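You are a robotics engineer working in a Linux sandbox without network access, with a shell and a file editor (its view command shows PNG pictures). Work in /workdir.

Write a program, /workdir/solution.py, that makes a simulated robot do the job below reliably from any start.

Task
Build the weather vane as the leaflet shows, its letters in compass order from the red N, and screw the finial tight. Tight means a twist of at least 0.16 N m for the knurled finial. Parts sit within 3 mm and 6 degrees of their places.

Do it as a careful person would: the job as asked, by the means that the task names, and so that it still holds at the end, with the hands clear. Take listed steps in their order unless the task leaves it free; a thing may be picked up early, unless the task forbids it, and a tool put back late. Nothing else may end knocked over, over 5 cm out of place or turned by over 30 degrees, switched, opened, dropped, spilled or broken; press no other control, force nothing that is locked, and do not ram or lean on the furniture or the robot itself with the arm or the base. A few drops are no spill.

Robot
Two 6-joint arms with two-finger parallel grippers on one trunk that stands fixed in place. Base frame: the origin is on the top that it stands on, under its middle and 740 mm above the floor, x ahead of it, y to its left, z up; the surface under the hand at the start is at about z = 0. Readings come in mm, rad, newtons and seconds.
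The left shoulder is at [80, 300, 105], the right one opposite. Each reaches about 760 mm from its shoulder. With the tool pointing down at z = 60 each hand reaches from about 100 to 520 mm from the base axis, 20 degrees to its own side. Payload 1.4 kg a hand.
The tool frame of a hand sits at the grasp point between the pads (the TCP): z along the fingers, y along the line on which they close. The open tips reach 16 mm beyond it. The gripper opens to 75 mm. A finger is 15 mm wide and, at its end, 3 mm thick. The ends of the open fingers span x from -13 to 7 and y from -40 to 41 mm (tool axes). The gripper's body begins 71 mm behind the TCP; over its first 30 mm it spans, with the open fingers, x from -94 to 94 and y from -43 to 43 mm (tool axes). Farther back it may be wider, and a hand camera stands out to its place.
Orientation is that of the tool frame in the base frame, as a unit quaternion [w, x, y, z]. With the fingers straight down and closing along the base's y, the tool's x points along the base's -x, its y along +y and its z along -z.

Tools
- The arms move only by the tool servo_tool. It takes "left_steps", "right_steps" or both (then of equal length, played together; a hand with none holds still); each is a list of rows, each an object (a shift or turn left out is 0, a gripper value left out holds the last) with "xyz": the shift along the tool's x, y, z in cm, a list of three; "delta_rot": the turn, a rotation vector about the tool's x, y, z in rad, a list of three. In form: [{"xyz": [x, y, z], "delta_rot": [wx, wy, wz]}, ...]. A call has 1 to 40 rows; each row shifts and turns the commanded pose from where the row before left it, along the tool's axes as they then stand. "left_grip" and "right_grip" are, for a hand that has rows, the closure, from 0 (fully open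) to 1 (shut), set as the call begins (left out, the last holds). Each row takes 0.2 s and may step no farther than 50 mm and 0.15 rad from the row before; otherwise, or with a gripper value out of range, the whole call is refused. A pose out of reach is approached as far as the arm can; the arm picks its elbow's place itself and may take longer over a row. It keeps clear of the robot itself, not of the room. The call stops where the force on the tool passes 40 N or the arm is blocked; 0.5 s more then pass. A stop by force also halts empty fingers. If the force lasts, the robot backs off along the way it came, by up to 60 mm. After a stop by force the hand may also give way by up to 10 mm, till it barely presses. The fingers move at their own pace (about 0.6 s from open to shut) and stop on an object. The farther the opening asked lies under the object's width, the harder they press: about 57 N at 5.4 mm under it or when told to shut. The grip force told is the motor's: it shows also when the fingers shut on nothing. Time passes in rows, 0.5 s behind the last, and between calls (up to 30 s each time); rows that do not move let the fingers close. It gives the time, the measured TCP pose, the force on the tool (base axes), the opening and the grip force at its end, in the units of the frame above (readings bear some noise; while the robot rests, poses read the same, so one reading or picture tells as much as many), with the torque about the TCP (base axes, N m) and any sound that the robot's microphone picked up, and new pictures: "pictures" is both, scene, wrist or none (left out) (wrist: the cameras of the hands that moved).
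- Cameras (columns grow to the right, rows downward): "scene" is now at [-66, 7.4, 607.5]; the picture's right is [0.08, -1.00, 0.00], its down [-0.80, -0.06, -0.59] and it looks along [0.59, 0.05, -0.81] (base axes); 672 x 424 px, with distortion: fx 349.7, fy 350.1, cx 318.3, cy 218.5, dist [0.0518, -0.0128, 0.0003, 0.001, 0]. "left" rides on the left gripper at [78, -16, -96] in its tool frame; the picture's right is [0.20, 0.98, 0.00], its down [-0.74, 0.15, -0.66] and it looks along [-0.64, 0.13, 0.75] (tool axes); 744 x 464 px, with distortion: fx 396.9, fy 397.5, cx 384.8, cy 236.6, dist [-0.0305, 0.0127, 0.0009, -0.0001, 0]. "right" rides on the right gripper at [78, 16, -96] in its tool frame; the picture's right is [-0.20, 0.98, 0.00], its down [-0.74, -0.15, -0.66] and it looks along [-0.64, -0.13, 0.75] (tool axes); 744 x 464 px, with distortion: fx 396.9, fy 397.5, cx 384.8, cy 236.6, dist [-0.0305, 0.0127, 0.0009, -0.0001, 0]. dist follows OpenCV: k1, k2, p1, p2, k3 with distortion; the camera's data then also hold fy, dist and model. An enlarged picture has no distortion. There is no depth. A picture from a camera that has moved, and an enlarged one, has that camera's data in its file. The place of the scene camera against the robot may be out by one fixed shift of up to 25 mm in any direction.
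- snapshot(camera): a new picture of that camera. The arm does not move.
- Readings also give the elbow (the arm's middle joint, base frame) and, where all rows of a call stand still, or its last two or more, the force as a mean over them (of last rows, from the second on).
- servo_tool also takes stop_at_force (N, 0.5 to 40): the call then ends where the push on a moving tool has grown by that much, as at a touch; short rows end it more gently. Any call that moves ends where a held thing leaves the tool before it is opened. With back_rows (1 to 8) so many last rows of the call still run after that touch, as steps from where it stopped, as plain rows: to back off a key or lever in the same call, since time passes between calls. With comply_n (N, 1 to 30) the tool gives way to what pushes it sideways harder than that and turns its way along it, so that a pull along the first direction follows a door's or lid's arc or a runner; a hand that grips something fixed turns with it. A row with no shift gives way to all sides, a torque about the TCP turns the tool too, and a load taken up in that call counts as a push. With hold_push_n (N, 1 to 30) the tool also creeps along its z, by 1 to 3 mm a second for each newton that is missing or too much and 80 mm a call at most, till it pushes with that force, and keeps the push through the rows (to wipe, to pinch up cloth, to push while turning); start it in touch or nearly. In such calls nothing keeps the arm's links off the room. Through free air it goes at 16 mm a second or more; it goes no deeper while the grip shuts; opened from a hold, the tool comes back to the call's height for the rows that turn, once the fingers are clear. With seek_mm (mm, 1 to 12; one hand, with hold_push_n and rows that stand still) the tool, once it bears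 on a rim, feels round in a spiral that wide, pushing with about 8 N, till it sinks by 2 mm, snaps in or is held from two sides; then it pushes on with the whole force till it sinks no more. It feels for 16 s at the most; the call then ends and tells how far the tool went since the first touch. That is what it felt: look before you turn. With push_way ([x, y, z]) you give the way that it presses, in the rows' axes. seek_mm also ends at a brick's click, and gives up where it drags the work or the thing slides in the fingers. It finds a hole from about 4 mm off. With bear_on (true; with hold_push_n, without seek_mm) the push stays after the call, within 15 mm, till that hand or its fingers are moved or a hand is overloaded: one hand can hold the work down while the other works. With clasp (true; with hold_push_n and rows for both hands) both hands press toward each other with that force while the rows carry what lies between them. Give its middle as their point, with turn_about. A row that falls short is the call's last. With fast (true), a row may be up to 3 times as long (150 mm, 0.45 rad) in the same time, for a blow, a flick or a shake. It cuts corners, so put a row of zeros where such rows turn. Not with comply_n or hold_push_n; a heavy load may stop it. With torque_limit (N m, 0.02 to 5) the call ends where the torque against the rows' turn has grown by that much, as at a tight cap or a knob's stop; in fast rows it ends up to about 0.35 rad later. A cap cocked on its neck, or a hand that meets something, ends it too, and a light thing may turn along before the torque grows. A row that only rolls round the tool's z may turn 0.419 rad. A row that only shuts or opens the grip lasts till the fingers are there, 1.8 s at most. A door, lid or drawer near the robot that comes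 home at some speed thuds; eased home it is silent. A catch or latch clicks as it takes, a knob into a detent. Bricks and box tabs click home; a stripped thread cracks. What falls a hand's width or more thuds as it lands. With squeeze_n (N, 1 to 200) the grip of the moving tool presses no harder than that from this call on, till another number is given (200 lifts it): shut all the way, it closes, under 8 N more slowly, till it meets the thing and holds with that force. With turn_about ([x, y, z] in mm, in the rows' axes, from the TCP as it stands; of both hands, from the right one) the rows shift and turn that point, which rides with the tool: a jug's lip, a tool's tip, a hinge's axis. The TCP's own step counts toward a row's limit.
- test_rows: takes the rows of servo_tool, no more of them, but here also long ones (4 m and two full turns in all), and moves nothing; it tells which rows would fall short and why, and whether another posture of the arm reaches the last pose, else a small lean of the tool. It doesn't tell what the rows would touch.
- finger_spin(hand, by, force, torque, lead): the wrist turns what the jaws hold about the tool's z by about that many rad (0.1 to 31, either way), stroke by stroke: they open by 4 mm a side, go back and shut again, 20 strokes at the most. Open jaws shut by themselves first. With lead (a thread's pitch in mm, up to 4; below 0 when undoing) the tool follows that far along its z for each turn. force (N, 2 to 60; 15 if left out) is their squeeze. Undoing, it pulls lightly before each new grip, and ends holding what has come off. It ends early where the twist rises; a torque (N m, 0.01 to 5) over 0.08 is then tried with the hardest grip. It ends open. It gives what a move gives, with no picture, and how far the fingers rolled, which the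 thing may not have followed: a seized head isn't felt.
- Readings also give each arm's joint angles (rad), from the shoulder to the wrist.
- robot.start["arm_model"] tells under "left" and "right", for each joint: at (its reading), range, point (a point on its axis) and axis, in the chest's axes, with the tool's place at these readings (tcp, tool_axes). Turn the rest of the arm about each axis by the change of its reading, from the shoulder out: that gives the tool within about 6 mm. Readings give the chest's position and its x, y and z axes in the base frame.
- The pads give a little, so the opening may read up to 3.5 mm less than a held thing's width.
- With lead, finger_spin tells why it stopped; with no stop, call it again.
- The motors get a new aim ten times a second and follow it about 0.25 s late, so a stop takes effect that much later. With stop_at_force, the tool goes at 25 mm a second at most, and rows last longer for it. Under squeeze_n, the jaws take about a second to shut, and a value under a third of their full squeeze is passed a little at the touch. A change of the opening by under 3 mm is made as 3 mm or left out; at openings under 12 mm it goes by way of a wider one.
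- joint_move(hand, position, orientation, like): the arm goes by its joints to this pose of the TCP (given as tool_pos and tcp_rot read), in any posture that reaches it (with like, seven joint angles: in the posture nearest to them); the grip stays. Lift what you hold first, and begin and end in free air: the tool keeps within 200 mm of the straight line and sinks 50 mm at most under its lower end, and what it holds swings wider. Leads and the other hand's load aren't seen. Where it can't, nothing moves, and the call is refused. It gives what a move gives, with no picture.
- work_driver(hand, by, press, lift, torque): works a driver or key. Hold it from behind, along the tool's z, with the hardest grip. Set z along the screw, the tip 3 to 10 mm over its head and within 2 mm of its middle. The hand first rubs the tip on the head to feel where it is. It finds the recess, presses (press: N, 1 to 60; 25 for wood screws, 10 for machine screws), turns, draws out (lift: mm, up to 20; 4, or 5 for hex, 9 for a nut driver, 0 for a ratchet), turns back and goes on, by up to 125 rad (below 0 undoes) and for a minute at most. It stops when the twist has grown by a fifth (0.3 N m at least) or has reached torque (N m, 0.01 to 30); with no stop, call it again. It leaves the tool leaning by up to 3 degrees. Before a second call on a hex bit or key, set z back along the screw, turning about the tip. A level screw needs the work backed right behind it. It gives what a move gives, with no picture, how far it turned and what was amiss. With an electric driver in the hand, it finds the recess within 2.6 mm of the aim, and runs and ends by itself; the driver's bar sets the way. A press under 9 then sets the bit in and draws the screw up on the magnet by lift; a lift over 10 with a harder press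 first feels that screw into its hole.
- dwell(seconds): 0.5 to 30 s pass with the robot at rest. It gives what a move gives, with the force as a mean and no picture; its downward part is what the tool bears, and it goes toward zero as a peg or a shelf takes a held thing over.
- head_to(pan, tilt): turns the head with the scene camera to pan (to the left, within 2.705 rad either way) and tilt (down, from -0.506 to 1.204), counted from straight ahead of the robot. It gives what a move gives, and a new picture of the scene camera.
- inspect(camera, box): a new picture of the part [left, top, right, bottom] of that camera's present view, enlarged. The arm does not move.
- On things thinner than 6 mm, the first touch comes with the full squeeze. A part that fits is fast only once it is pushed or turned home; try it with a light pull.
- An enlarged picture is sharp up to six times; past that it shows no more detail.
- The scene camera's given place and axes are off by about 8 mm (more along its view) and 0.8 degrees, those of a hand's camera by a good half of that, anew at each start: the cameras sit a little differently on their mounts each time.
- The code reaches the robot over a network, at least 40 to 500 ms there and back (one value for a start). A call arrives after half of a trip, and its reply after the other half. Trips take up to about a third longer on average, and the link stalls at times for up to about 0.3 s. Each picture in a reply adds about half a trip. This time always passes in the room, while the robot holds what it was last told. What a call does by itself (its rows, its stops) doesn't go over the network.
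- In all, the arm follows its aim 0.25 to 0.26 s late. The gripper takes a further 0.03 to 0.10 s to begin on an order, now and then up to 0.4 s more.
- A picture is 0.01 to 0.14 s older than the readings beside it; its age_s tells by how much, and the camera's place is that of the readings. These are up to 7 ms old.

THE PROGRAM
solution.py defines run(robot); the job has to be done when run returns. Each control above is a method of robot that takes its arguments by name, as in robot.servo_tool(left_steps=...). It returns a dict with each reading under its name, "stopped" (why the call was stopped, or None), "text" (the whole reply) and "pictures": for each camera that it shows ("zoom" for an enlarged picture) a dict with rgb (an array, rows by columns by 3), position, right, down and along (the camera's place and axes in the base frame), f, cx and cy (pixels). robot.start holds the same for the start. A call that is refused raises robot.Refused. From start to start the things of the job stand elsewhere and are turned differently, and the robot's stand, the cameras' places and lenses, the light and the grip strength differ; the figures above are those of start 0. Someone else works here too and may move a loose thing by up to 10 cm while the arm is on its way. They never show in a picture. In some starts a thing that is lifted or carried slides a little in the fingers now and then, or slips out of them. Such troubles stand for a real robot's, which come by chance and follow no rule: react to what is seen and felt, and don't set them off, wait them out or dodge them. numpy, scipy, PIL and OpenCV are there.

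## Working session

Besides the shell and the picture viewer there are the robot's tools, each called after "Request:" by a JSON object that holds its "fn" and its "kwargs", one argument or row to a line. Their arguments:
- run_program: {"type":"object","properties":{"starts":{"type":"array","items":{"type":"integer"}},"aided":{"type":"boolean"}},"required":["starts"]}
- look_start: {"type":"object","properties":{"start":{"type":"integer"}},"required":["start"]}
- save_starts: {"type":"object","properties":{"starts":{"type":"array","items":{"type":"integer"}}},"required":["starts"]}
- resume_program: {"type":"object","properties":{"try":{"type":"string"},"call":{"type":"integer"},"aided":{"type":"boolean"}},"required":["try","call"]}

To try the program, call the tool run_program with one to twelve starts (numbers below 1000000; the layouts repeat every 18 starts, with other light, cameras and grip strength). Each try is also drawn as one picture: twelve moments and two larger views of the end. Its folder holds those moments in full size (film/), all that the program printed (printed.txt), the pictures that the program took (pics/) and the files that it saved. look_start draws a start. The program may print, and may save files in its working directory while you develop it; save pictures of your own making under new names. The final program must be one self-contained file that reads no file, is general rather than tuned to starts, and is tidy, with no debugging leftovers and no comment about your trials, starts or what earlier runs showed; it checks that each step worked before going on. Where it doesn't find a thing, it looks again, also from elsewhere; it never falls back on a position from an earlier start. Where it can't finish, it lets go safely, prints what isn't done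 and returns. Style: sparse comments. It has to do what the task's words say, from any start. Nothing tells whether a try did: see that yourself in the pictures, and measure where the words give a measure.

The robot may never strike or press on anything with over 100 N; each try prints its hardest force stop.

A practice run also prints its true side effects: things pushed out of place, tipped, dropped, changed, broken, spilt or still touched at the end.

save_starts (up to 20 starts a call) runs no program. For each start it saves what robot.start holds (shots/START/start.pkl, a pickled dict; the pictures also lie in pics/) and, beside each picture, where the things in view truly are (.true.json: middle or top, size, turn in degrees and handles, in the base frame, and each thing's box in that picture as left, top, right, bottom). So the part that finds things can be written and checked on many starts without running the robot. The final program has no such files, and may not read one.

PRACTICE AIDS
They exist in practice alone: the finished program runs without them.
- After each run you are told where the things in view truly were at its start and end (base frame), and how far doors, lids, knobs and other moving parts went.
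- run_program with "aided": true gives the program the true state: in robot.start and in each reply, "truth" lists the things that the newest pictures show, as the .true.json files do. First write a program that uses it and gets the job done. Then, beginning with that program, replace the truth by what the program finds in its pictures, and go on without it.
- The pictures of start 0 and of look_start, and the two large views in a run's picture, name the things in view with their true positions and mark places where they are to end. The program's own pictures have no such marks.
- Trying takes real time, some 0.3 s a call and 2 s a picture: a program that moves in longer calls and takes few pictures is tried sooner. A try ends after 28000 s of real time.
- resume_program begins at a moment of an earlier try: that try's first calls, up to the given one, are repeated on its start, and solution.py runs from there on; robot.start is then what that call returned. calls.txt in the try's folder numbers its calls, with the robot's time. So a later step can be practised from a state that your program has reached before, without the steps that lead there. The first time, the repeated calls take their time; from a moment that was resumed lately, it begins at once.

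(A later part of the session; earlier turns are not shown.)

```bash
cd /workdir && cat src/c_parts.py | sed -n 1,165p; cat dev/hooks.py; cat dev/res.sh dev/rg.sh; cat dev/t_gauge.py
```

```text
# ---------------------------------------------------------------- the parts (mm; origin on the bore or peg, at the seat)

MAST_TOP, COLLAR, BORE = 252.0, 30.0, 4.4
HUB_HEIGHT, SOCKET_R, PEG = 22.0, 21.3, 18.0
RACK_SEATS = [vec(-20, y, 32) for y in (-96, -32, 32, 96)]


def drum(r, z0, z1, bevel=0.6, n=40):
    return lathe([(r - bevel, z0), (r, z0 + bevel), (r, z1 - bevel), (r - bevel, z1)], n)


def square(centre, width):
    return np.array([(-1, -1, 0), (1, -1, 0), (1, 1, 0), (-1, 1, 0)]) * width / 2 + centre


def beads(a, b, r):
    """Balls (x, y, z, radius) along a line: the shape that is kept clear of."""
    n = int(norm(vec(*b) - a) / max(r, 4.0)) + 2
    return np.c_[np.linspace(a, b, n), np.full(n, float(r))]


def bore_marks(height):
    return [(ring(BORE, height, 24), EZ), (ring(BORE, 0, 24), -EZ)]


def pegged(width):
    peg = Piece([(x * w, y * w, z) for x in (-1, 1) for y in (-1, 1) for w, z in ((4, 0), (4, 2 - PEG), (2.5, -PEG))])
    return [box((0, 0, 7), vec(width, width, 14)), peg], [beads((0, 0, 6.5), (0, 0, 7.5), 7.5), beads((0, 0, -4), (0, 0, -14), 4.6)]


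class Kind:
    def __init__(self, name, colour, pieces, balls, marks=(), step=1.2):
        self.name, self.colour = name, colour
        self.solid = Solid(pieces, marks, step)
        self.balls = np.vstack(balls).astype(float)


def make_sleeve(name, colour, height):
    return Kind(name, colour, [drum(9, 0, height)], [beads((0, 0, 8), (0, 0, height - 8), 9.5)], bore_marks(height))


def make_hub(name, colour, ways):
    turns = [rz(k * 2 * PI / ways) for k in range(ways)]
    pieces = [drum(14.5, 0, HUB_HEIGHT)] + [box(R @ vec(SOCKET_R, 0, 11), vec(14.6, 14.6, HUB_HEIGHT), R) for R in turns]
    marks = bore_marks(HUB_HEIGHT) + [(square(vec(SOCKET_R, 0, HUB_HEIGHT), 8.7) @ R.T, EZ) for R in turns]
    balls = [beads(R @ vec(r, 0, 7), R @ vec(r, 0, 15), 8.3) for R in turns for r in (7, SOCKET_R)]
    return Kind(name, colour, pieces, balls, marks)


def make_letter(name, colour, *lines):
    pieces, balls = pegged(12.6)
    pieces.append(rod(6.3, 85, 7, 3))
    balls.append(beads((10, 0, 7), (82, 0, 7), 3))
    for line in lines:
        for a, b in zip(line, line[1:]):
            pieces.append(stroke(a, b, 5, 4))
            balls.append(beads((a[0], 0, a[1]), (b[0], 0, b[1]), 2.8))
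    return Kind(name, colour, pieces, balls)


def make_cup():
    pieces, balls = pegged(12.3)
    bowl = pose((56.8, 3, 7), rx(PI / 2))
    pieces += [rod(6.1, 36.3, 7, 3), lathe([(21 * math.cos(a), 21 * math.sin(a)) for a in np.linspace(0, 1.5, 9)], 32, bowl)]
    balls += [beads((9, 0, 7), (36, 0, 7), 3), [(56.8, -6, 7, 12)],
              np.c_[apply(bowl, ring(16.5, 4, 14)), np.full(14, 5)], np.c_[apply(bowl, ring(11, 11, 8)), np.full(8, 5.5)]]
    return Kind('wind cup', 'steel', pieces, balls, [(apply(bowl, ring(19.9, 0, 40)), EY)])


def make_fish():
    def both(points):
        return [(x, 13 + s * z) for x, z in points for s in (1, -1)]

    pieces = [drum(10, 0, 26), rod(-24, 77, 13, 3), plate(both([(77, 12), (106, 0.1)]), 5),
              plate(both([(-23.5, 3), (-31, 11), (-53, 18), (-79.5, 14), (-104, 2.7)]), 1.8),
              plate(both([(-104, 2.7), (-124, 17)]), 1.8)]
    balls = [beads((0, 0, 8), (0, 0, 18), 10.5), beads((-120, 0, 13), (-13, 0, 13), 3), beads((13, 0, 13), (103, 0, 13), 3)]
    for s in (1, -1):
        for line in ([(-32, 8), (-53, 15), (-79, 11), (-97, 3)], [(-111, 4), (-122, 14)], [(79, 9), (95, 2)]):
            balls += [beads((a[0], 0, 13 + s * a[1]), (b[0], 0, 13 + s * b[1]), 3) for a, b in zip(line, line[1:])]
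    return Kind('fish pointer', 'copper', pieces, balls, bore_marks(26), 1.6)


def make_finial():
    pieces = [drum(8, 0, 5, 0.5, 32), lathe([(13.4, 5.4), (14, 6), (14, 15.8), (13.4, 16.4), (5, 19)], 40),
              lathe([(5, 19), (3.2, 22.3)], 20), lathe([(3.2, 22.3), (6.1, 25), (6.7, 27), (6, 29), (2.8, 34.2)], 20),
              lathe([(2.8, 34.2), (0.9, 42)], 12)]
    balls = [np.c_[ring(8.5, 11, 10), np.full(10, 6)], [(0, 0, 7, 8), (0, 0, 27, 7), (0, 0, 34, 3), (0, 0, 39, 3)]]
    return Kind('finial', 'brass', pieces, balls, [(ring(4.3, 0, 24), -EZ)], 1.0)


def make_foot():
    pieces = [lathe([(68, 3), (68, 10.8), (66.8, 12), (17, 21.6)], 96), lathe([(17, 21.6), (17, COLLAR)], 40),
              lathe([(4, COLLAR), (4, 241), (3.8, 250.2), (2.6, MAST_TOP)], 24)]
    thread = [(ring(r, z, 24), unit(ring(1, 0, 24))) for r, z in ((4, 241.1), (3.8, 250.1))]
    balls = [np.c_[ring(r, z, n), np.full(n, 9)] for r, z, n in ((61, 6, 36), (45, 8, 24), (30, 11, 16), (10, 22, 6))]
    return Kind('foot', 'green', pieces, balls + [beads((0, 0, COLLAR), (0, 0, MAST_TOP - 3), 4.2)], thread * 2, 2.0)


def make_rack(name, seats, posts):
    pieces = [box((0, 0, 6), vec(100, 250, 12))] + [box((x, y, 22), vec(14.6, 14.6, 20)) for x, y, _ in seats]
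    balls = [beads((x, -119, 5.5), (x, 119, 5.5), 7.5) for x in np.linspace(-44, 44, 11)]
    balls += [beads((x, y, 17), (x, y, 25), 8.3) for x, y, _ in seats]
    for x, y in posts:
        pieces += [lathe(profile, 20, pose((x, y, 0))) for profile in ([(10, 12), (10, 22)], [(3.7, 22), (3.7, 44)])]
        balls += [[(x, y, 15, 11)], beads((x, y, 26), (x, y, 41), 4)]
    return Kind(name, 'wood', pieces, balls, [(square(seat, 8.7), EZ) for seat in seats] * 2, 2.5)


def make_leaflet():
    lean = pose(R=ry(30 * DEG))
    balls = [beads(apply(lean, (6, -205, z)), apply(lean, (6, 205, z)), 10) for z in np.arange(6, 297, 14)]
    balls += [beads(apply(lean, (8, y, z)), (150, y, z * 0.866), 12) for y in (-198, 198) for z in np.arange(12, 290, 18)]
    border = apply(lean, [(0, -202, 10), (0, 202, 10), (0, 202, 262), (0, -202, 262)])
    return Kind('leaflet', 'paper', [box(apply(lean, (1, 0, 149.5)), vec(2, 419, 297), lean[:3, :3])], balls, [(border, -lean[:3, 0])], 4)


def make_base_plate():
    rim = [ring(9.3, z, 16) + (25.2 * s, 90 * t, 0) for s in (1, -1) for t in (1, -1) for z in (0.8, 1)]
    return Solid([Piece(np.vstack(rim))], [(ring(2.7, 1, 12) + (19.5, y, 0), EZ) for y in (-89.7, -49.7, 49.7, 89.7)])


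S_HALF = [(10.5, 11), (4.4, 15.5), (-3.7, 15.5), (-10, 12), (-11, 6.5), (-7.5, 2)]
LONG_SLEEVE, BRASS_SLEEVE = make_sleeve('long sleeve', 'dark', 50), make_sleeve('brass sleeve', 'brass', 40)
HUB4, HUB3 = make_hub('four-way hub', 'dark', 4), make_hub('three-way hub', 'steel', 3)
CUP, FISH, FINIAL, FOOT = make_cup(), make_fish(), make_finial(), make_foot()
BOSS = Kind('boss', 'copper', [drum(10, 0, 26)], [beads((0, 0, 8), (0, 0, 18), 10.5)])
LETTER_RACK, CUP_RACK = make_rack('letter rack', RACK_SEATS, []), make_rack('cup rack', [vec(-20, y, 32) for y in (-100, -34, 32)], [(20, 103)])
STACK = LONG_SLEEVE, HUB4, LONG_SLEEVE, HUB3, BRASS_SLEEVE, FISH, FINIAL
SEATS, WAYS = COLLAR + np.cumsum([0, 50, HUB_HEIGHT, 50, HUB_HEIGHT, 40, 27.5]), {HUB4: 4, HUB3: 3}
ROUND = LONG_SLEEVE, BRASS_SLEEVE, FINIAL
LEAFLET, BASE_PLATE = make_leaflet(), make_base_plate()
# clockwise as seen from above
LETTERS = [make_letter('north letter', 'red', [(57.7, 44.6), (57.7, 11.8), (82.3, 44.6), (82.3, 11.8)]),
           make_letter('east letter', 'brass', [(67.7 + 11.8 * math.cos(a), 28 + 16 * math.sin(a)) for a in np.arange(13) * PI / 6],
                       [(53.4, 10.8), (82, 45.2)]),
           make_letter('south letter', 'brass', [(69 + x, 28.3 + z) for x, z in S_HALF + [(-x, -z) for x, z in S_HALF[::-1]]]),
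           make_letter('west letter', 'brass', [(55.2, 44.6), (68.7, 12.2), (82.2, 44.6)])]
PARTS = [*STACK, *LETTERS, CUP, CUP, CUP]


def tipped(*ups):
    """Attitudes that bring these directions of a part to the top."""
    return [Rot.align_vectors([EZ], [unit(up)])[0].as_matrix() for up in ups]


def any_way_up(n):
    z, a = (np.arange(n) + 0.5) * 2 / n - 1, np.arange(n) * 2.39996
    return tipped(*np.c_[np.sqrt(1 - z * z) * np.cos(a), np.sqrt(1 - z * z) * np.sin(a), z])


# how each kind comes to rest on the table, how it may lean on other things, and the turn after which it looks the same
for kinds, rests, leans, period in (
        ([LONG_SLEEVE, BRASS_SLEEVE], tipped(EZ, EX), tipped((1, 0, 0.4)), PI),
        ([HUB4], tipped(EZ), any_way_up(60)[26:], PI / 2),
        ([HUB3], tipped(EZ), any_way_up(60)[26:], 2 * PI / 3),
        ([CUP], tipped((0.2, 1, 0), (-0.04, -1, 0)), any_way_up(90), 2 * PI),
        ([FISH], tipped((0.04, 0, 1), (0.04, 0, -1), (0.07, 1, 0), (0.07, -1, 0)), tipped(*[(x, math.cos(a), math.sin(a)) for x in (-0.17, 0, 0.17) for a in np.arange(12) * PI / 6]), 2 * PI),
        ([FINIAL], tipped(EX, EZ), tipped((1, 0, -0.5), (1, 0, 0.5), (1, 0, 1)), 2 * PI),
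        (LETTERS, tipped(EY, -EY), any_way_up(60), 2 * PI),
        ([LETTER_RACK, CUP_RACK, FOOT, LEAFLET], tipped(EZ), [], 2 * PI)):
    for kind in kinds:
        kind.rests, kind.leans, kind.period = rests, leans, period

import pickle, time, os, traceback
_T0=time.time(); _N=[0]; _LOG=[None]; _RIG=[None]; _CALLS=[0]
def _fmt(x):
    if isinstance(x,np.ndarray): return '['+' '.join(_fmt(v) for v in x)+']'
    if isinstance(x,(float,np.floating)): return f'{x:.2f}'.rstrip('0').rstrip('.') if abs(x)<10 else f'{x:.1f}'.rstrip('0').rstrip('.')
    if isinstance(x,(list,tuple)): return '('+' '.join(_fmt(v) for v in x)+')'
    return str(x)
def note(*a):
    if a[0]=='move' and not MOVES: return
    if _LOG[0] is None: _LOG[0]=open('log.txt','w')
    print(f'{time.time()-_T0:.0f}s c{_CALLS[0]} i{_N[0]}',*map(_fmt,a),file=_LOG[0],flush=True)
SHOW=True; MOVES=False
def show(tag,views,bodies):
    if SHOW:
        ims=[]
        for view in views:
            im=(255*(view.rgb[:,:,::-1]/255.)**0.75).astype(np.uint8)
            for b in bodies:
                o=Outline(view,b,bodies,220); o.match(0.6)
                if not len(o.P): continue
                r=o.misses()[0]; good=(o.found>0)&(abs(r)<0.3+0.9*o.mm)
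                for u,g in zip(o.u,good): cv2.circle(im,tuple(np.int32(u*8)),9,(0,200,0) if g else (255,0,255),-1,cv2.LINE_AA,3)
            ims.append(im if len(views)==1 else cv2.resize(im,(640,400),interpolation=cv2.INTER_AREA))
        cv2.imwrite(f'i{_N[0]:03d}_{tag}.jpg',np.hstack(ims),[1,80])
    _N[0]+=1
class Counted:
    def __init__(s,robot): s.r=robot; s.start=robot.start; s.Refused=robot.Refused
    def __getattr__(s,n):
        def f(**k):
            _CALLS[0]+=1
            return getattr(s.r,n)(**k)
        return f
ALLKINDS={k.name:k for k in [LONG_SLEEVE,BRASS_SLEEVE,HUB4,HUB3,CUP,FISH,FINIAL,FOOT,LETTER_RACK,CUP_RACK,LEAFLET,BOSS]+LETTERS}
def checkpoint(w,extra=None):
    rig,b=w.rig,w.bench; frames=b.things+[a.frame for a in rig.arms.values()]
    st=dict(calls=_CALLS[0],wall=b.wall,head=rig.head.T,scene=rig.scene.T,lenses={n:{k:v for k,v in l.items() if k in('rgb','f','cx','cy','dist')} for n,l in rig.lenses.items()},extra=extra,
        things=[(t.kind.name,t.T,frames.index(t.parent) if t.parent else None,{k:getattr(t,k) for k in ('quality','checked','disturbed','proud','clearings')}) for t in b.things],round=w.round,tight=w.tight,
        arms={h:dict(mishaps=a.mishaps,fumbles=a.fumbles,fixes=a.fixes,bias=a.bias,lag=a.lag,way=a.way,order=a.order,mount=a.mount.T,held=b.things.index(a.held) if a.held else None,width=a.width) for h,a in rig.arms.items()})
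    for l in st['lenses'].values(): l['rgb']=l['rgb'].shape
    pickle.dump(st,open(f'ck{_CALLS[0]}.pkl','wb')); note('CHECKPOINT',_CALLS[0])
def restore(robot,path):
    global _T0; _T0=time.time()
    st=pickle.load(open(path,'rb')); _CALLS[0]=st['calls']
    fake=dict(position=[0,0,0],right=EX,down=EY,along=EZ)
    robot.start=dict(robot.start); robot.start['pictures']={n:dict(fake,**dict(l,rgb=np.zeros(l['rgb'],np.uint8))) for n,l in st['lenses'].items()}
    rig=Rig(robot); b=Bench(rig); w=(Builder if 'Builder' in globals() else Worker)(rig,b); b.wall=st['wall']; rig.head.T=st['head']; rig.scene.T=st['scene']
    b.things=[Thing(ALLKINDS[n],T) for n,T,_,_ in st['things']]; frames=b.things+[a.frame for a in rig.arms.values()]; b.foot=b.things[0]
    for t,(_,_,p,q) in zip(b.things,st['things']): t.parent=None if p is None else frames[p]; t.__dict__.update(q)
    for h,a in rig.arms.items():
        s=st['arms'][h]; a.bias=s.get('bias',np.zeros(6)); a.fixes,a.lag,a.way,a.order,a.mount.T=s['fixes'] if 'fixes' in s else [(q,fk(h,q+e)) for q,e in s['errors']],s['lag'],s['way'],s['order'],s['mount']
        a.held=None if s['held'] is None else b.things[s['held']]; a.width=s['width']; a.mishaps=s.get('mishaps',[]); a.fumbles=s.get('fumbles',0); a.update()
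    w.round=st['round']; w.tight=st.get('tight',False); w.searched=True; L=pickle.load(open(os.path.dirname(path)+'/survey.pkl','rb')); pickle.dump(L,open('survey.pkl','wb')); q=L[1]
    b.sight=Sight(View(cv2.imdecode(q[0],1),q[1],q[2],rig.scene),b.wall)
    return w,st['extra']
def keep_survey(whole,view):
    if not os.path.exists('survey.pkl'): pickle.dump([(cv2.imencode('.png',v.rgb)[1],v.f,v.centre,v.frame.parent.T) for v in (whole,view)],open('survey.pkl','wb'))
def _statics():
    L=[]
    for k in ALLKINDS.values(): L+=[k,k.solid]
    return L+[FINGERS[1],FINGERS[-1],BODIES['left'],BODIES['right'],TABLE]+LINKS
_SAVED={}
class _P(pickle.Pickler):
    def persistent_id(s,o):
        if id(o) in s.ids: return ('s',s.ids[id(o)])
        if isinstance(o,type) and globals().get(o.__name__) is o: return ('c',o.__name__)
        if isinstance(o,(Counted,Sight)): return ('n',)
        if isinstance(o,np.ndarray) and o.ndim==3 and o.size>50000:
            if o.dtype!=np.uint8: return ('n',)
            key=(o.shape,int(o[::7,::7].sum()))
            if key not in _SAVED: _SAVED[key]=len(_SAVED); cv2.imwrite(f'm/p{_SAVED[key]}.png',o,[16,1])
            return ('i',_SAVED[key])
def dump(*a):
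    if not SHOW: return
    os.makedirs('m',exist_ok=True)
    with open(f'm/{_N[0]}.pkl','wb') as f:
        p=_P(f); p.ids={id(o):k for k,o in enumerate(_statics())}; p.dump(a)
def undump(d,n):
    import glob
    d=glob.glob(f'/workdir/runs/{d}*')[0]; S=_statics()
    class U(pickle.Unpickler):
        def persistent_load(s,p):
            if p[0]=='s': return S[p[1]]
            if p[0]=='c': return globals()[p[1]]
            if p[0]=='i': return cv2.imread(f'{d}/m/p{p[1]}.png')
    a=U(open(f'{d}/m/{n}.pkl','rb')).load()
    for v in list(a[2])+[c[0] for c in a[6]]: v.__init__(v.rgb,v.f,v.centre,v.frame,v.blockers,v.inner)
    for r in a[0].arms.values():
        if not hasattr(r,'fixes'): r.fixes=[(q,fk(r.hand,q+e)) for q,e in r.errors]; r.bias=np.zeros(6)
    return a
#!/bin/bash
# res.sh RUN CALL [extra python]: builds a solution that resumes from a checkpoint
d=$(ls -d /workdir/runs/$1*)
cat > /tmp/resume.py <<EOT
import traceback
$3
def run(robot):
    w,_=restore(Counted(robot),'$d/ck$2.pkl'); rig=w.rig
    try: ${4:-w.build()}
    except Exception: note('CRASH',traceback.format_exc())
    note('END',[t.kind.name[:4] for t in w.bench.things if isinstance(t.parent,Thing)],rig.reply['time_s'])
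EOT
cd /workdir; ./build.sh /tmp/resume.py; python -c "import solution" && basename $d
#!/bin/bash
# rg.sh RUN from to [omit]: log lines by image index
awk -v a=$2 -v b=$3 '{n=substr($3,2)+0} n>=a && n<=b' /workdir/runs/$1*/log.txt | grep -v -E " (${4:-review|CHECKPOINT}) " | cut -d' ' -f2- | cut -c1-${W:-220}
exec(open('/workdir/dev/und.py').read())
run=sys.argv[1]; ims=[]
for n in sys.argv[2:]:
    new=n.endswith('n'); n=int(n.rstrip('n'))
    w,arms,views,bodies,loose,search,context=undump(run,n); part,host=bodies[:2]
    w.views_of=lambda *a:views
    for a in arms: a.learn=lambda:None
    if host is w.bench.foot: site=min(w.sites(part.kind,host),key=lambda s:apart(s.goal(),part.world())[1])
    else: site=min(w.sites(part.kind,host),key=lambda s:apart(s.goal(),part.world())[0])
    print('--',n); w.gauge(Plan(part=part,site=site),arms,search,new)
    ims+=[draw(v,bodies+arms[0].fingers) for v in views]+[np.zeros((9,9,3),np.uint8)]*(3-len(views))
mont(ims,3,sc=0.7)
```

```bash
cd /workdir && for r in 029_start46 029_start44 028_start5; do echo == $r; awk '/STROKES/{f=1} f' runs/$r/log.txt | grep -E " (STROKES|finial|stroke|STOP|TROUBLE|END|gripped) " | cut -d' ' -f2- | cut -c1-150 | grep -v gripped | tail -42; done; ls runs/029_start46 | grep -v -E "^(i[0-9]|ck)"
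```

```text
== 029_start46
c1028 i383 finial 7.2 [195.6 17.9 0.02] [0.14 0.12 0.17]
c1032 i384 finial 7.37 [195.7 17.9 0.02] [0.13 0.13 0.15]
c1036 i385 finial 7.35 [195.5 17.6 0.02] [0.17 0.16 0.17]
c1038 i385 stroke 15 (0.1 -0.02 0.12) (-4.2 -1 0.1) [8.65 18.7 -42.6 30.7 29.4 32.5] None
c1042 i385 stroke 15 (0.13 0.12 0.12) (-3.3 -0.9 0.2) [6.71 18.5 -33.7 30.2 20.9 34.4] None
c1046 i385 stroke 15 (0.02 0.05 0.07) (-3.6 -0.1 0.4) [8.12 20.5 -37.7 32.5 24.1 29.9] None
c1050 i385 stroke 15 (0.04 0.11 0.11) (-3.5 0.3 -0.4) [7.56 19.6 -35.2 33.3 21.3 35.4] None
c1055 i386 finial 6.07 [195.4 17.7 0.02] [0.17 0.16 0.22]
c1057 i386 stroke 15 (0.02 0.16 0.11) (-3.8 -0.2 -0.1) [6.49 20.4 -35.2 33.7 20.7 36.1] None
c1061 i386 stroke 15 (0.02 0.1 0.1) (-4.5 0.2 1) [6.06 19.5 -36.4 33.3 18.5 33.7] None
c1065 i386 stroke 15 (0.1 0.14 0.12) (-3.7 -1.4 -1) [7.89 21.2 -37.9 34.9 22 38.6] None
c1069 i386 stroke 15 (0.05 0.16 0.12) (-4.2 0.4 0.1) [1.97 24.3 -42.6 38.3 10.6 30.9] None
c1074 i387 finial 4.79 [195.4 17.6 0.02] [0.17 0.17 0.2]
c1076 i387 stroke 15 (0.03 0.11 0.1) (-3.2 0.4 -0.8) [7.26 23 -41.3 37.9 21.6 37.8] None
c1080 i387 stroke 15 (0.07 0.08 0.15) (-2.8 1.2 -0.1) [9.24 25.4 -36.5 32.8 34.6 42.8] None
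c1084 i387 stroke 15 (0.1 0.13 0.11) (-2.1 0.6 -0.1) [8.83 22.8 -35.1 30.1 31.5 40.6] None
c1088 i387 stroke 15 (0.07 0.14 0.12) (-3.1 0.4 0) [4.8 24.7 -39.7 31.1 25.9 32.5] None
c1093 i388 finial 3.43 [195.3 17.6 0.02] [0.17 0.17 0.19]
c1095 i388 stroke 15 (0.05 0.13 0.11) (-3.1 -0.4 0.1) [4.65 23.4 -36.1 32.6 20.8 34.3] None
c1099 i388 stroke 15 (0.02 0.11 0.1) (-2.5 0.5 0) [3.94 29.5 -42.3 38.1 21.4 35.5] None
c1103 i388 stroke 15 (0.08 0.11 0.13) (-3.1 -0.1 0.2) [4.86 21.7 -35 27.8 26.9 32.2] None
c1107 i388 stroke 15 (0.13 0.11 0.1) (-2.7 -0.8 0) [5.89 18.7 -30.6 24.1 23.4 31.4] None
c1112 i389 finial 1.84 [195.3 17.5 0.02] [0.17 0.17 0.16]
c1114 i389 stroke 15 (0.09 0.13 0.11) (-3.4 0 -0.1) [6.73 23.6 -33.9 30.3 27.9 36.3] None
c1118 i389 stroke 15 (0.1 0.11 0.09) (-3.6 -0.1 0.4) [1.27 20.3 -28 17.4 25.1 27.6] None
c1122 i389 stroke 15 (0.06 0.04 0.16) (-3.5 0.2 -0.1) [0.67 23.7 -34.5 22.1 22.8 20] None
c1126 i389 stroke 15 (0.03 0.08 0.1) (-2.8 0.6 0.5) [2.34 26.4 -32 24.2 25.7 26.9] None
c1131 i390 finial 0.61 [195.3 17.4 0.02] [0.17 0.17 0.18]
c1133 i390 stroke 15 (0.08 0.1 0.12) (-3.4 0.4 -0.5) [2.38 25.3 -28.9 18.7 31.6 29.6] None
c1138 i391 finial 0.24 [195.3 17.5 0.02] [0.17 0.17 0.18]
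c1141 i391 stroke 36 (0.06 0 0.3) (-3.2 0.5 -0.7) [0.92 30.4 -28.6 18.3 33 29.5] None
c1146 i392 finial 0.09 [195.3 17.5 0.02] [0.17 0.17 0.17]
c1148 i392 STOP stopped in row 8 (left hand): the torque grew by the amount asked; the commanded pose is now the measured one [-0.81 -0.18 1.56 1.19 0
c1154 i393 finial -0.01 [195.2 17.3 0.02] [0.17 0.17 0.17]
c1156 i393 STOP stopped in row 8 (left hand): the torque grew by the amount asked; the commanded pose is now the measured one [-1.27 -0.4 1.79 0.83 -0
c1162 i394 finial -0.18 [195.3 17.4 0.02] [0.17 0.17 0.16]
c1164 i394 stroke 36 (0.12 0.04 0.28) (-1.6 -3.6 4.3) [8.81 -10.3 12.9 -2.1 26.1 27.3] None
c1169 i395 finial -0.13 [195.2 17.3 0.02] [0.17 0.17 0.16]
c1171 i395 STOP stopped in row 9 (left hand): the torque grew by the amount asked; the commanded pose is now the measured one [-1.27 -0.4 1.79 0.83 -0
c1177 i396 finial -0.2 [195.2 17.3 0.02] [0.17 0.17 0.2]
c1179 i396 STOP stopped in row 9 (left hand): the torque grew by the amount asked; the commanded pose is now the measured one [-1.27 -0.4 1.79 0.83 -0
c1197 i397 END None 2196.8
== 029_start44
c1327 i639 stroke 15 (0.01 0.08 0.14) (-3.7 -0.5 -0.3) [17.3 16.6 -1.17 10.2 20 41] None
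c1331 i639 stroke 15 (0.01 0 0.15) (-4.2 -0.2 0) [18.4 9.37 7.39 2.87 20.6 39.4] None
c1336 i640 finial 4.65 [291.4 97.1 0.01] [0.19 0.16 0.31]
c1338 i640 stroke 15 (0.07 0.05 0.14) (-3.4 0.9 1) [20.2 12.9 5.31 2.89 24.5 43.5] None
c1342 i640 stroke 15 (0.01 0.04 0.13) (-4.2 -0.5 -0.5) [19.6 13.8 -0.2 7.92 21.7 40] None
c1346 i640 stroke 15 (0.03 0.08 0.11) (-3.2 -0.8 0.1) [17.9 9.38 5 3.75 16.8 35.1] None
c1350 i640 stroke 15 (0.06 0.06 0.13) (-4.8 0.3 0.3) [19.2 11 1.28 8.9 16.5 39.5] None
c1355 i641 finial 3.39 [291.6 97.2 0.01] [0.19 0.16 0.29]
c1357 i641 stroke 15 (0.02 0.05 0.07) (-4.3 -1.3 0.4) [21.8 14.5 -1.95 12.9 18.3 41.4] None
c1361 i641 stroke 15 (0.09 -0.02 0.13) (-4.7 -2.2 0.5) [14.5 5.7 3.13 4.74 2.02 26.7] None
c1365 i641 stroke 15 (0.01 0.03 0.09) (-3.4 -1.7 1.2) [19.2 6.63 4.61 4.9 7.38 32.5] None
c1369 i641 stroke 15 (0.04 -0.01 0.09) (-3.5 -1.8 0.2) [18.8 3.1 6.03 2.37 8.28 31.4] None
c1374 i642 finial 1.99 [291.7 97.1 0.01] [0.19 0.16 0.29]
c1376 i642 stroke 15 (0.08 -0.03 0.14) (-3.8 -2 0.2) [17 7.25 1.66 4.09 9.29 29.3] None
c1380 i642 stroke 15 (0.01 -0.07 0.08) (-4.2 -1.1 0.9) [14.6 -1.63 6.94 -2.64 -1.91 17.8] None
c1384 i642 stroke 15 (0.02 0.06 0.1) (-4.5 -1.4 -0.2) [17.2 5.93 0.67 11.6 -3.58 29.6] None
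c1388 i642 stroke 15 (0.02 -0.06 0.27) (-4.6 -3 0) [20.8 2.67 2.13 9.84 -3.29 30.2] None
c1393 i643 finial 0.92 [291.3 97.3 0.01] [0.19 0.17 0.26]
c1395 i643 stroke 15 (0.02 -0.05 0.14) (-4.9 -3.4 -0.5) [21.4 5.17 1.62 10.3 -5.98 30.9] None
c1399 i643 stroke 15 (0.06 -0.24 0.13) (-6.4 -4.1 0.5) [23.4 6.23 -2.77 6.05 -18 24.6] None
c1404 i644 finial 1.56 [290.3 99.1 0.01] [0.2 0.18 0.27]
c1406 i644 stroke 15 (0.08 -0.05 0.17) (-6.1 -4.4 -5.1) [25 9.23 -5.31 -3.82 -41.7 34.6] None
c1410 i644 STOP stopped in row 27 (left hand): the held thing left the tool; the commanded pose is now the measured one [-0.38 -0.23 1.65 1.16 0.78 0.
c1415 i644 STOP stopped in row 10 (left hand): the held thing left the tool; the commanded pose is now the measured one [-0.38 -0.23 1.65 1.16 0.78 0.
c1420 i644 STOP stopped in row 15 (left hand): the held thing left the tool; the commanded pose is now the measured one [-0.38 -0.23 1.65 1.16 0.78 0.
c1426 i645 TROUBLE the finial is not seen on the mast
c1428 i645 STOP None [1.78 0.06 1.18 1.26 0.02 0.01] [-1.06 -0.29 1.53 1.47 -0.87 -1.19] (-0.02 0.12 -0.1)
c1429 i645 TROUBLE the left arm did not get where it was sent: None
c1444 i645 review finial 0.8 True 0.69
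c1444 i646 STROKES right 9.67 90 108
c1461 i652 finial 0.26 [260.1 109.6 0] [0.16 0.19 0.21]
c1464 i653 finial 0.24 [260.2 109.6 0] [0.19 0.18 0.32]
c1467 i654 finial 0.15 [260.3 109 0] [0.2 0.17 0.31]
c1470 i655 finial 0.18 [260.2 109.5 -0] [0.15 0.15 0.22]
c1472 i655 STOP stopped in row 9 (right hand): the torque grew by the amount asked; the commanded pose is now the measured one [1.3 0.41 0.92 1.28 0.6
c1477 i656 finial 0.07 [260.1 109.5 -0] [0.15 0.14 0.23]
c1479 i656 STOP stopped in row 9 (right hand): the torque grew by the amount asked; the commanded pose is now the measured one [1.05 0.09 1.41 0.75 -0
c1484 i657 finial 0.36 [260.2 109.5 -0] [0.15 0.15 0.22]
c1486 i657 stroke 36 (-0.08 0.07 0.33) (4.1 2.3 2.2) [12.3 -20.2 13.4 -8.83 22.7 35.2] None
c1490 i658 finial -0.1 [260.1 109.5 -0] [0.15 0.14 0.23]
c1492 i658 STOP stopped in row 12 (right hand): the torque grew by the amount asked; the commanded pose is now the measured one [1.05 0.09 1.41 0.75 -
c1509 i659 END None 2411.3
== 028_start5
c956 i375 STROKES left 9.28 102 366
c975 i382 finial 7.14 [342.9 31.8 0.02] [0.16 0.15 0.17]
c979 i383 finial 7.45 [343 31.8 0.02] [0.13 0.15 0.15]
c983 i384 finial 7.53 [343.1 31.8 0.02] [0.13 0.13 0.13]
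c987 i385 finial 7.14 [343 31.8 0.02] [0.17 0.16 0.16]
c989 i385 stroke 15 (0.07 0.03 0.11) (-5.4 0.8 0.4) [3.52 10.4 -9.06 8.48 18.9 27.9] None
c993 i385 stroke 15 (0 0.05 0.1) (-5.4 -0.5 0) [2.93 10.3 -10.3 13.3 9.57 22.2] None
c997 i385 stroke 15 (0 0.09 0.09) (-5.5 -0.2 0.1) [5.06 7.32 -5.5 8.62 14.6 25.4] None
c1001 i385 stroke 15 (0.02 0.11 0.11) (-5.4 0.2 0.2) [5.21 13.8 -12.6 17.4 18.7 34.6] None
c1006 i386 finial 5.64 [342.9 31.8 0.01] [0.17 0.16 0.15]
c1008 i386 stroke 15 (0.03 0.09 0.08) (-5.6 -0.3 -0.1) [3.55 8.37 -9.72 13.2 9.91 23] None
c1012 i386 stroke 15 (0.05 0.07 0.11) (-4.6 0.4 -0.2) [3.68 5.48 -4.24 5.72 15 26.1] None
c1016 i386 stroke 15 (0.07 0.08 0.12) (-5.2 -0.8 -0.8) [4.15 5.45 -2.21 5.43 12.2 21.3] None
c1020 i386 stroke 15 (0.05 0.05 0.11) (-5 -0.5 -0.2) [3.95 6.4 -5.7 6.5 15.1 24.5] None
c1025 i387 finial 4.35 [342.9 31.8 0.02] [0.17 0.16 0.15]
c1027 i387 stroke 15 (0.04 0.15 0.08) (-4.2 0.4 0.7) [2.9 10.1 -14 16.3 9.55 25.2] None
c1031 i387 stroke 15 (0.01 0.08 0.1) (-5.2 -0.1 0.2) [3.14 11.3 -12.4 13.7 12.7 23.5] None
c1035 i387 stroke 15 (-0.03 0.12 0.09) (-5.6 -0.7 -0.1) [1.98 10.9 -11.7 12.2 12.6 27.3] None
c1039 i387 stroke 15 (0.03 0.06 0.1) (-4.6 -0.7 0.5) [0.82 5.74 -1.41 1.08 11 18.9] None
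c1044 i388 finial 2.97 [342.9 31.8 0.01] [0.17 0.16 0.14]
c1046 i388 stroke 15 (-0.04 0.07 0.06) (-4.8 1.3 0.1) [-0.75 13.3 -15.9 14.4 9.2 21.4] None
c1050 i388 stroke 15 (-0.03 0.09 0.11) (-5 0.3 -0.2) [4.37 9.95 -11.2 13.2 16.3 26.6] None
c1054 i388 stroke 15 (0.06 0.09 0.1) (-5.6 0.9 -0.3) [2.19 9.69 -9.94 12.9 11.7 25.6] None
c1058 i388 stroke 15 (0.06 0.06 0.11) (-4.8 0 -0.1) [1.57 3.72 -3.08 4.45 4.37 12.8] None
c1063 i389 finial 1.57 [342.9 31.8 0.01] [0.16 0.16 0.15]
c1065 i389 stroke 15 (0.02 0.12 0.1) (-5.7 -1.3 -1.6) [1.83 8.9 -11 15.4 5.5 27.1] None
c1069 i389 stroke 15 (0.07 0.13 0.09) (-4.6 -0.3 0.2) [-0.59 6.96 -6.94 7.94 4.27 21.6] None
c1073 i389 stroke 15 (0.04 0.05 0.12) (-5.1 -1 0.5) [0.39 5.39 -1.83 4.54 3.73 16.4] None
c1077 i389 stroke 15 (0.02 0.07 0.11) (-5.7 1.1 -0.2) [1.9 4.78 -0.15 2.77 7.53 20.2] None
c1082 i390 finial 0.04 [342.9 31.8 0.01] [0.17 0.16 0.16]
c1084 i390 STOP stopped in row 31 (left hand): the torque grew by the amount asked; the commanded pose is now the measured one [-0.51 0.11 1.32 1.15 0
c1090 i391 finial -0.08 [342.9 31.8 0.01] [0.17 0.16 0.15]
c1092 i391 STOP stopped in row 9 (left hand): the torque grew by the amount asked; the commanded pose is now the measured one [-0.89 -0.15 1.62 0.77 -
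c1098 i392 finial -0.14 [342.9 31.8 0.01] [0.17 0.16 0.16]
c1100 i392 STOP stopped in row 10 (left hand): the torque grew by the amount asked; the commanded pose is now the measured one [-0.89 -0.15 1.62 0.77 
c1106 i393 finial -0.11 [342.9 31.9 0.01] [0.17 0.16 0.16]
c1108 i393 STOP stopped in row 10 (left hand): the torque grew by the amount asked; the commanded pose is now the measured one [-0.89 -0.15 1.62 0.77 
c1126 i394 END None 1663
calls.txt
film
film.png
log.txt
m
pics
printed.txt
solution.py
survey.pkl
```

```bash
cd /workdir && sed -n 1404,1436p runs/029_start44/calls.txt | cut -c1-260; grep -E " c14(1[0-9]|2[0-9]) " runs/029_start44/log.txt | cut -c1-260; echo; sed -n 128,138p runs/029_start45/calls.txt | cut -c1-260;  grep -E " c1(2[0-9]|3[0-9]) " runs/029_start45/log.txt | cut -c1-260
```

```text
1404 2244.8 s inspect
1405 2247.2 s servo_tool
1406 2257.2 s servo_tool
1407 2258.2 s servo_tool
1408 2262.9 s servo_tool
1409 2264.9 s servo_tool
1410 2273.7 s servo_tool
1411 2274.7 s servo_tool
1412 2275.5 s joint_move
1413 2280.5 s servo_tool
1414 2282.7 s servo_tool
1415 2286.3 s servo_tool
1416 2287.3 s servo_tool
1417 2288.1 s joint_move
1418 2290.4 s servo_tool
1419 2292.6 s servo_tool
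1420 2298.2 s servo_tool
1421 2299.1 s servo_tool
1422 2299.9 s joint_move
1423 2302.9 s servo_tool
1424 2302.9 s inspect
1425 2303.1 s inspect
1426 2303.2 s inspect
1427 2306.0 s servo_tool
1428 2307.6 s servo_tool
1429 2308.3 s joint_move
1430 2314.8 s servo_tool
1431 2320.9 s servo_tool
1432 2320.9 s inspect
1433 2321.1 s inspect
1434 2321.1 s inspect
1435 2321.2 s inspect
1436 2321.3 s inspect
2281s c1410 i644 STOP stopped in row 27 (left hand): the held thing left the tool; the commanded pose is now the measured one [-0.38 -0.23 1.65 1.16 0.78 0.9] [-0.4 -0.24 1.64 1.18 0.88 0.87] (-0.02 -0.23 0.14)
2289s c1414 i644 gripped 24.4 (-0.09 -0.08 -0.03) (0.1 4 -0.5)
2293s c1415 i644 STOP stopped in row 10 (left hand): the held thing left the tool; the commanded pose is now the measured one [-0.38 -0.23 1.65 1.16 0.78 0.9] [-0.94 -0.41 1.8 0.87 -0.42 -0.43] (-0.05 -0.04 -0.03)
2298s c1419 i644 gripped 24.8 (-0.14 -0.05 -0.06) (-0.2 4.5 0.7)
2305s c1420 i644 STOP stopped in row 15 (left hand): the held thing left the tool; the commanded pose is now the measured one [-0.38 -0.23 1.65 1.16 0.78 0.9] [-0.76 -0.5 1.88 0.76 0.02 -0.07] (0.08 -0.22 0.12)
2312s c1426 i644 measure ((finial (0.00/0 0.21/180 0.00/1)) (boss (0.00/0 0.00/0 0.00/0)) (brass  (0.19/52 0.06/79 0.35/90)) (foot (0.00/0 0.00/0 0.00/0))) ([-2.79 -3.96 -0.44 3.73] [-0.28 -0.01 0.69 0.56] [0.72 1.35 -0 0] [-0.03 0.17 -0.45 0.26])
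2312s c1426 i645 TROUBLE the finial is not seen on the mast
2317s c1428 i645 STOP None [1.78 0.06 1.18 1.26 0.02 0.01] [-1.06 -0.29 1.53 1.47 -0.87 -1.19] (-0.02 0.12 -0.1)
2318s c1429 i645 TROUBLE the left arm did not get where it was sent: None

128 261.5 s servo_tool
129 261.8 s inspect
130 262.1 s inspect
131 265.7 s servo_tool
132 265.9 s inspect
133 266.3 s inspect
134 270.9 s servo_tool
135 271.9 s joint_move
136 273.9 s servo_tool
137 282.7 s servo_tool
138 284.1 s servo_tool
239s c121 i38 measure ((four-w (0.90/302 0.66/171)) (foot (0.99/100 0.91/127)) (long s (0.00/0 0.00/0))) ([0.43 4.09 -0.37 1.06] [0.35 0.04 0 0] [-0.21 -0.2 0.19 0.37])
240s c121 i39 measure ((four-w (0.90/302 0.71/168)) (foot (1.00/99 0.90/127)) (long s (0.00/0 0.00/0))) ([0.49 4.11 -0.43 1.04] [0.47 0.07 -0 0] [-0.21 -0.19 0.17 0.38])
240s c121 i40 off [-2.1 -0.48 8.3] [-0.06 -1.61 -0.21] [0.18 0.13 0.18]
243s c124 i40 measure ((four-w (0.96/322 0.79/169)) (foot (1.00/70 0.93/103)) (long s (0.00/0 0.00/0))) ([-1.23 -0.18 0.01 0.14] [-0.17 -0.07 -0 0] [0.01 0.12 0.03 0.16])
243s c124 i41 off [0.13 -3.25 4.16] [-0.54 -0.02 0.48] [0.19 0.13 0.19]
246s c127 i41 measure ((four-w (0.94/318 0.71/169)) (foot (1.00/71 0.94/105)) (long s (0.00/0 0.00/0))) ([1.07 -0.19 -0.73 0.14] [0 0.02 0 0] [0.01 -0.04 0.01 0.1])
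246s c127 i42 off [0.09 0.84 5.01] [0.39 0.02 0.27] [0.18 0.13 0.19]
249s c130 i42 measure ((four-w (0.95/314 0.77/172)) (foot (0.98/77 0.97/97)) (long s (0.00/0 0.00/0))) ([-0.17 0.63 0.58 0.22] [0.07 0.03 0 0] [-0.03 0.03 -0.02 0.08])
249s c130 i43 off [-0.59 0.94 -7.25] [0.37 0.1 0.28] [0.2 0.14 0.49]
253s c133 i43 measure ((four-w (0.93/395 0.65/177)) (foot (0.15/86 0.74/80)) (long s (0.00/0 0.00/0))) ([0.93 -0.81 -0.16 0.64] [-0.21 -0.2 0 0] [-0.2 0.61 0.24 0.64])
253s c133 i44 measure ((four-w (0.93/391 0.66/182)) (foot (0.36/83 0.95/84)) (long s (0.00/0 0.00/0))) ([-0.02 -0.63 1.2 1.08] [0.69 6.5 0 0] [0.12 0.67 -0.08 1.24])
253s c133 i45 measure ((four-w (0.93/391 0.69/174)) (foot (0.36/83 0.94/84)) (long s (0.00/0 0.00/0))) ([-0.01 -0.69 1.18 0.98] [0.7 6.48 0 0] [0.06 0.64 -0.04 1.14])
253s c133 i46 off [-3.77 0.26 -7.55] [1.13 9.24 0.22] [0.21 0.21 0.64]
256s c134 i46 STOP None [1.29 -0.23 2.08 0.42 -0.08 -0.08] [1.3 -0.31 2.01 0.21 -0.11 -0.06] (-0.11 0.1 0)
257s c135 i46 TROUBLE the right arm did not get where it was sent: None
```

```bash
cd /workdir && for r in runs/02[6-9]*; do echo -n "$r: "; grep -h " gripped " $r/log.txt | awk '{printf "%s ", $5}' | cut -c1-230; echo; done 2>/dev/null | grep -v ": $"; grep -n "class Thing" -A22 src/g_find.py; grep -n "def resting" -A8 src/g_find.py; cat dev/und.py; cat dev/p2.py
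```

```text
runs/028_start17: 27.3 27.3 27.3 27.3 27.3 27.3 27.6 27.6 27.6 27.6 27.6 27.8 27.6 27.3 27.3 26.8 26.8 27 26.8 27 27 27 26.8 26.8 26.8 26.5 26.8 

runs/028_start5: 27.2 27.4 27.6 26.8 27.5 27.5 26.8 27.6 27.4 27.1 27.6 27.4 27.4 27.6 27.4 27.1 27.6 27.2 27.4 27.6 26.6 27.2 27.4 27.4 

runs/029_start44: 26.3 27.4 27 27 27 27.4 27.4 27 27 27 27 27 27 27 27 27 27 27 27 27 27 27 27 27 27.4 27 27 27.4 24.4 24.8 27.4 27.4 27.4 27 

runs/029_start46: 27.5 26.9 27.2 27.4 27.6 27.6 27.2 26.9 27.3 27.6 27.6 27.3 26.9 27.3 27.6 27.6 27.2 27.1 27.4 27.5 27.3 26.5 26.9 26.9 26.9 26.9 26.9 

10:class Thing(Frame):
11-    def __init__(self, kind, T):
12-        super().__init__(T, solid=kind.solid)
13-        self.kind, self.quality, self.proud, self.clearings = kind, 0.0, 0.0, 0
14-        self.checked = self.disturbed = False
15-
16-    def balls(self):
17-        return np.c_[apply(self.world(), self.kind.balls[:, :3]), self.kind.balls[:, 3]]
18-
19-    def middle(self):
20-        return apply(self.world(), self.solid.centre)
21-
22-    def leans(self):
23-        up = self.world()[2, :3]
24-        if self.kind in ROUND:
25-            return min(abs(math.acos(up[2] * 0.99999) - math.acos(R[2, 2] * 0.99999)) for R in self.kind.rests) > 0.2
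26-        return min(norm(up - R[2]) for R in self.kind.rests) > 0.3
27-
28-    def attach(self, parent):
29-        self.T, self.parent = self.world() if parent is None else inv(parent.world()) @ self.world(), parent
30-        self.expect(self.T, None)
31-
32-
33:def resting(kind, R, place):
34-    """The pose with attitude R that touches the table and has its middle over a place."""
35-    P = kind.solid.points @ R.T
36-    return pose(np.r_[(place - R @ kind.solid.centre)[:2], -P[:, 2].min()], R)
37-
38-
39-def stitch(views, f=1000.0):
40-    """One view from several enlargements of the same camera."""
41-    low = np.min([-v.centre / v.f for v in views], 0) * f
exec(open('/workdir/dev/vis.py').read()); exec(open('/workdir/dev/hooks.py').read())
SHOW=False
def note(*a): print(*map(_fmt,a))
exec(open('/workdir/dev/p1.py').read().split("if __name__")[0])
POST=[0]
def note(*a):
    if a[0]=='post': POST[0]=f'w{a[3]:.0f}' if a[2] else 'wNONE'
def lean(T): return round(math.degrees(math.acos(-T[2,2])))
if __name__=='__main__':
  for k in map(int,sys.argv[1:]):
    b=load(k); w=Builder(FR,b); out=[]; T0=time.time()
    for step in range(40):
        host,kinds=w.due()
        if not kinds: break
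        parts=[t for t in b.on(None) if t.kind in kinds]
        if not parts:
            t=Thing(kinds[0],w.sites(kinds[0],host)[0].seat); t.parent=host; b.things.append(t); out.append('-'); continue
        t0=time.time(); w.round+=1; p=host is not b.foot and w.clearing(kinds) or w.choose(parts,host); dt=time.time()-t0
        if not np.isfinite(p.cost):
            out.append(f'NONE:{kinds[0].name[:5]}'); t=parts[0]; t.T=w.sites(t.kind,host)[0].seat; t.parent=host; continue
        if p.turn:
            s=w.choose_sweep(host,p.turn); out.append(f'T{s.turn/DEG:.0f}/{p.turn/DEG:.0f}({s.cost:.0f})'); host.T=host.T@pose(R=rz(s.turn or p.turn)); continue
        POST[0]=''; p.part.clearings+=p.part.kind not in kinds
        if p.site.way!='lay': w.watch_post(p,w.arms[OTHER[p.arm.hand]])
        out.append(f"{'>' if p.site.way=='lay' else ''}{p.part.kind.name[:3]}{p.arm.hand[0].upper()}{p.cost:.0f}{'!' if POST[0]=='wNONE' else ''}"+(f'h{p.height:.0f}' if p.height>5 else '')+(f'[{dt:.0f}s]' if dt>8 else ''))
        p.part.T,p.part.parent=p.site.seat,(None if p.site.way=='lay' else host)
    s=plan_strokes(b,b.on(b.foot)[-1])
    print(k,b.foot.T[:2,3].round(),f'{time.time()-T0:.0f}s',' '.join(out),'|',f'{s.arm.hand[0]} {s.cost:.1f} {s.turn/DEG:.0f}deg lean{lean(s.grasp)}' if np.isfinite(s.cost) else 'NOSTROKE',flush=True)
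```

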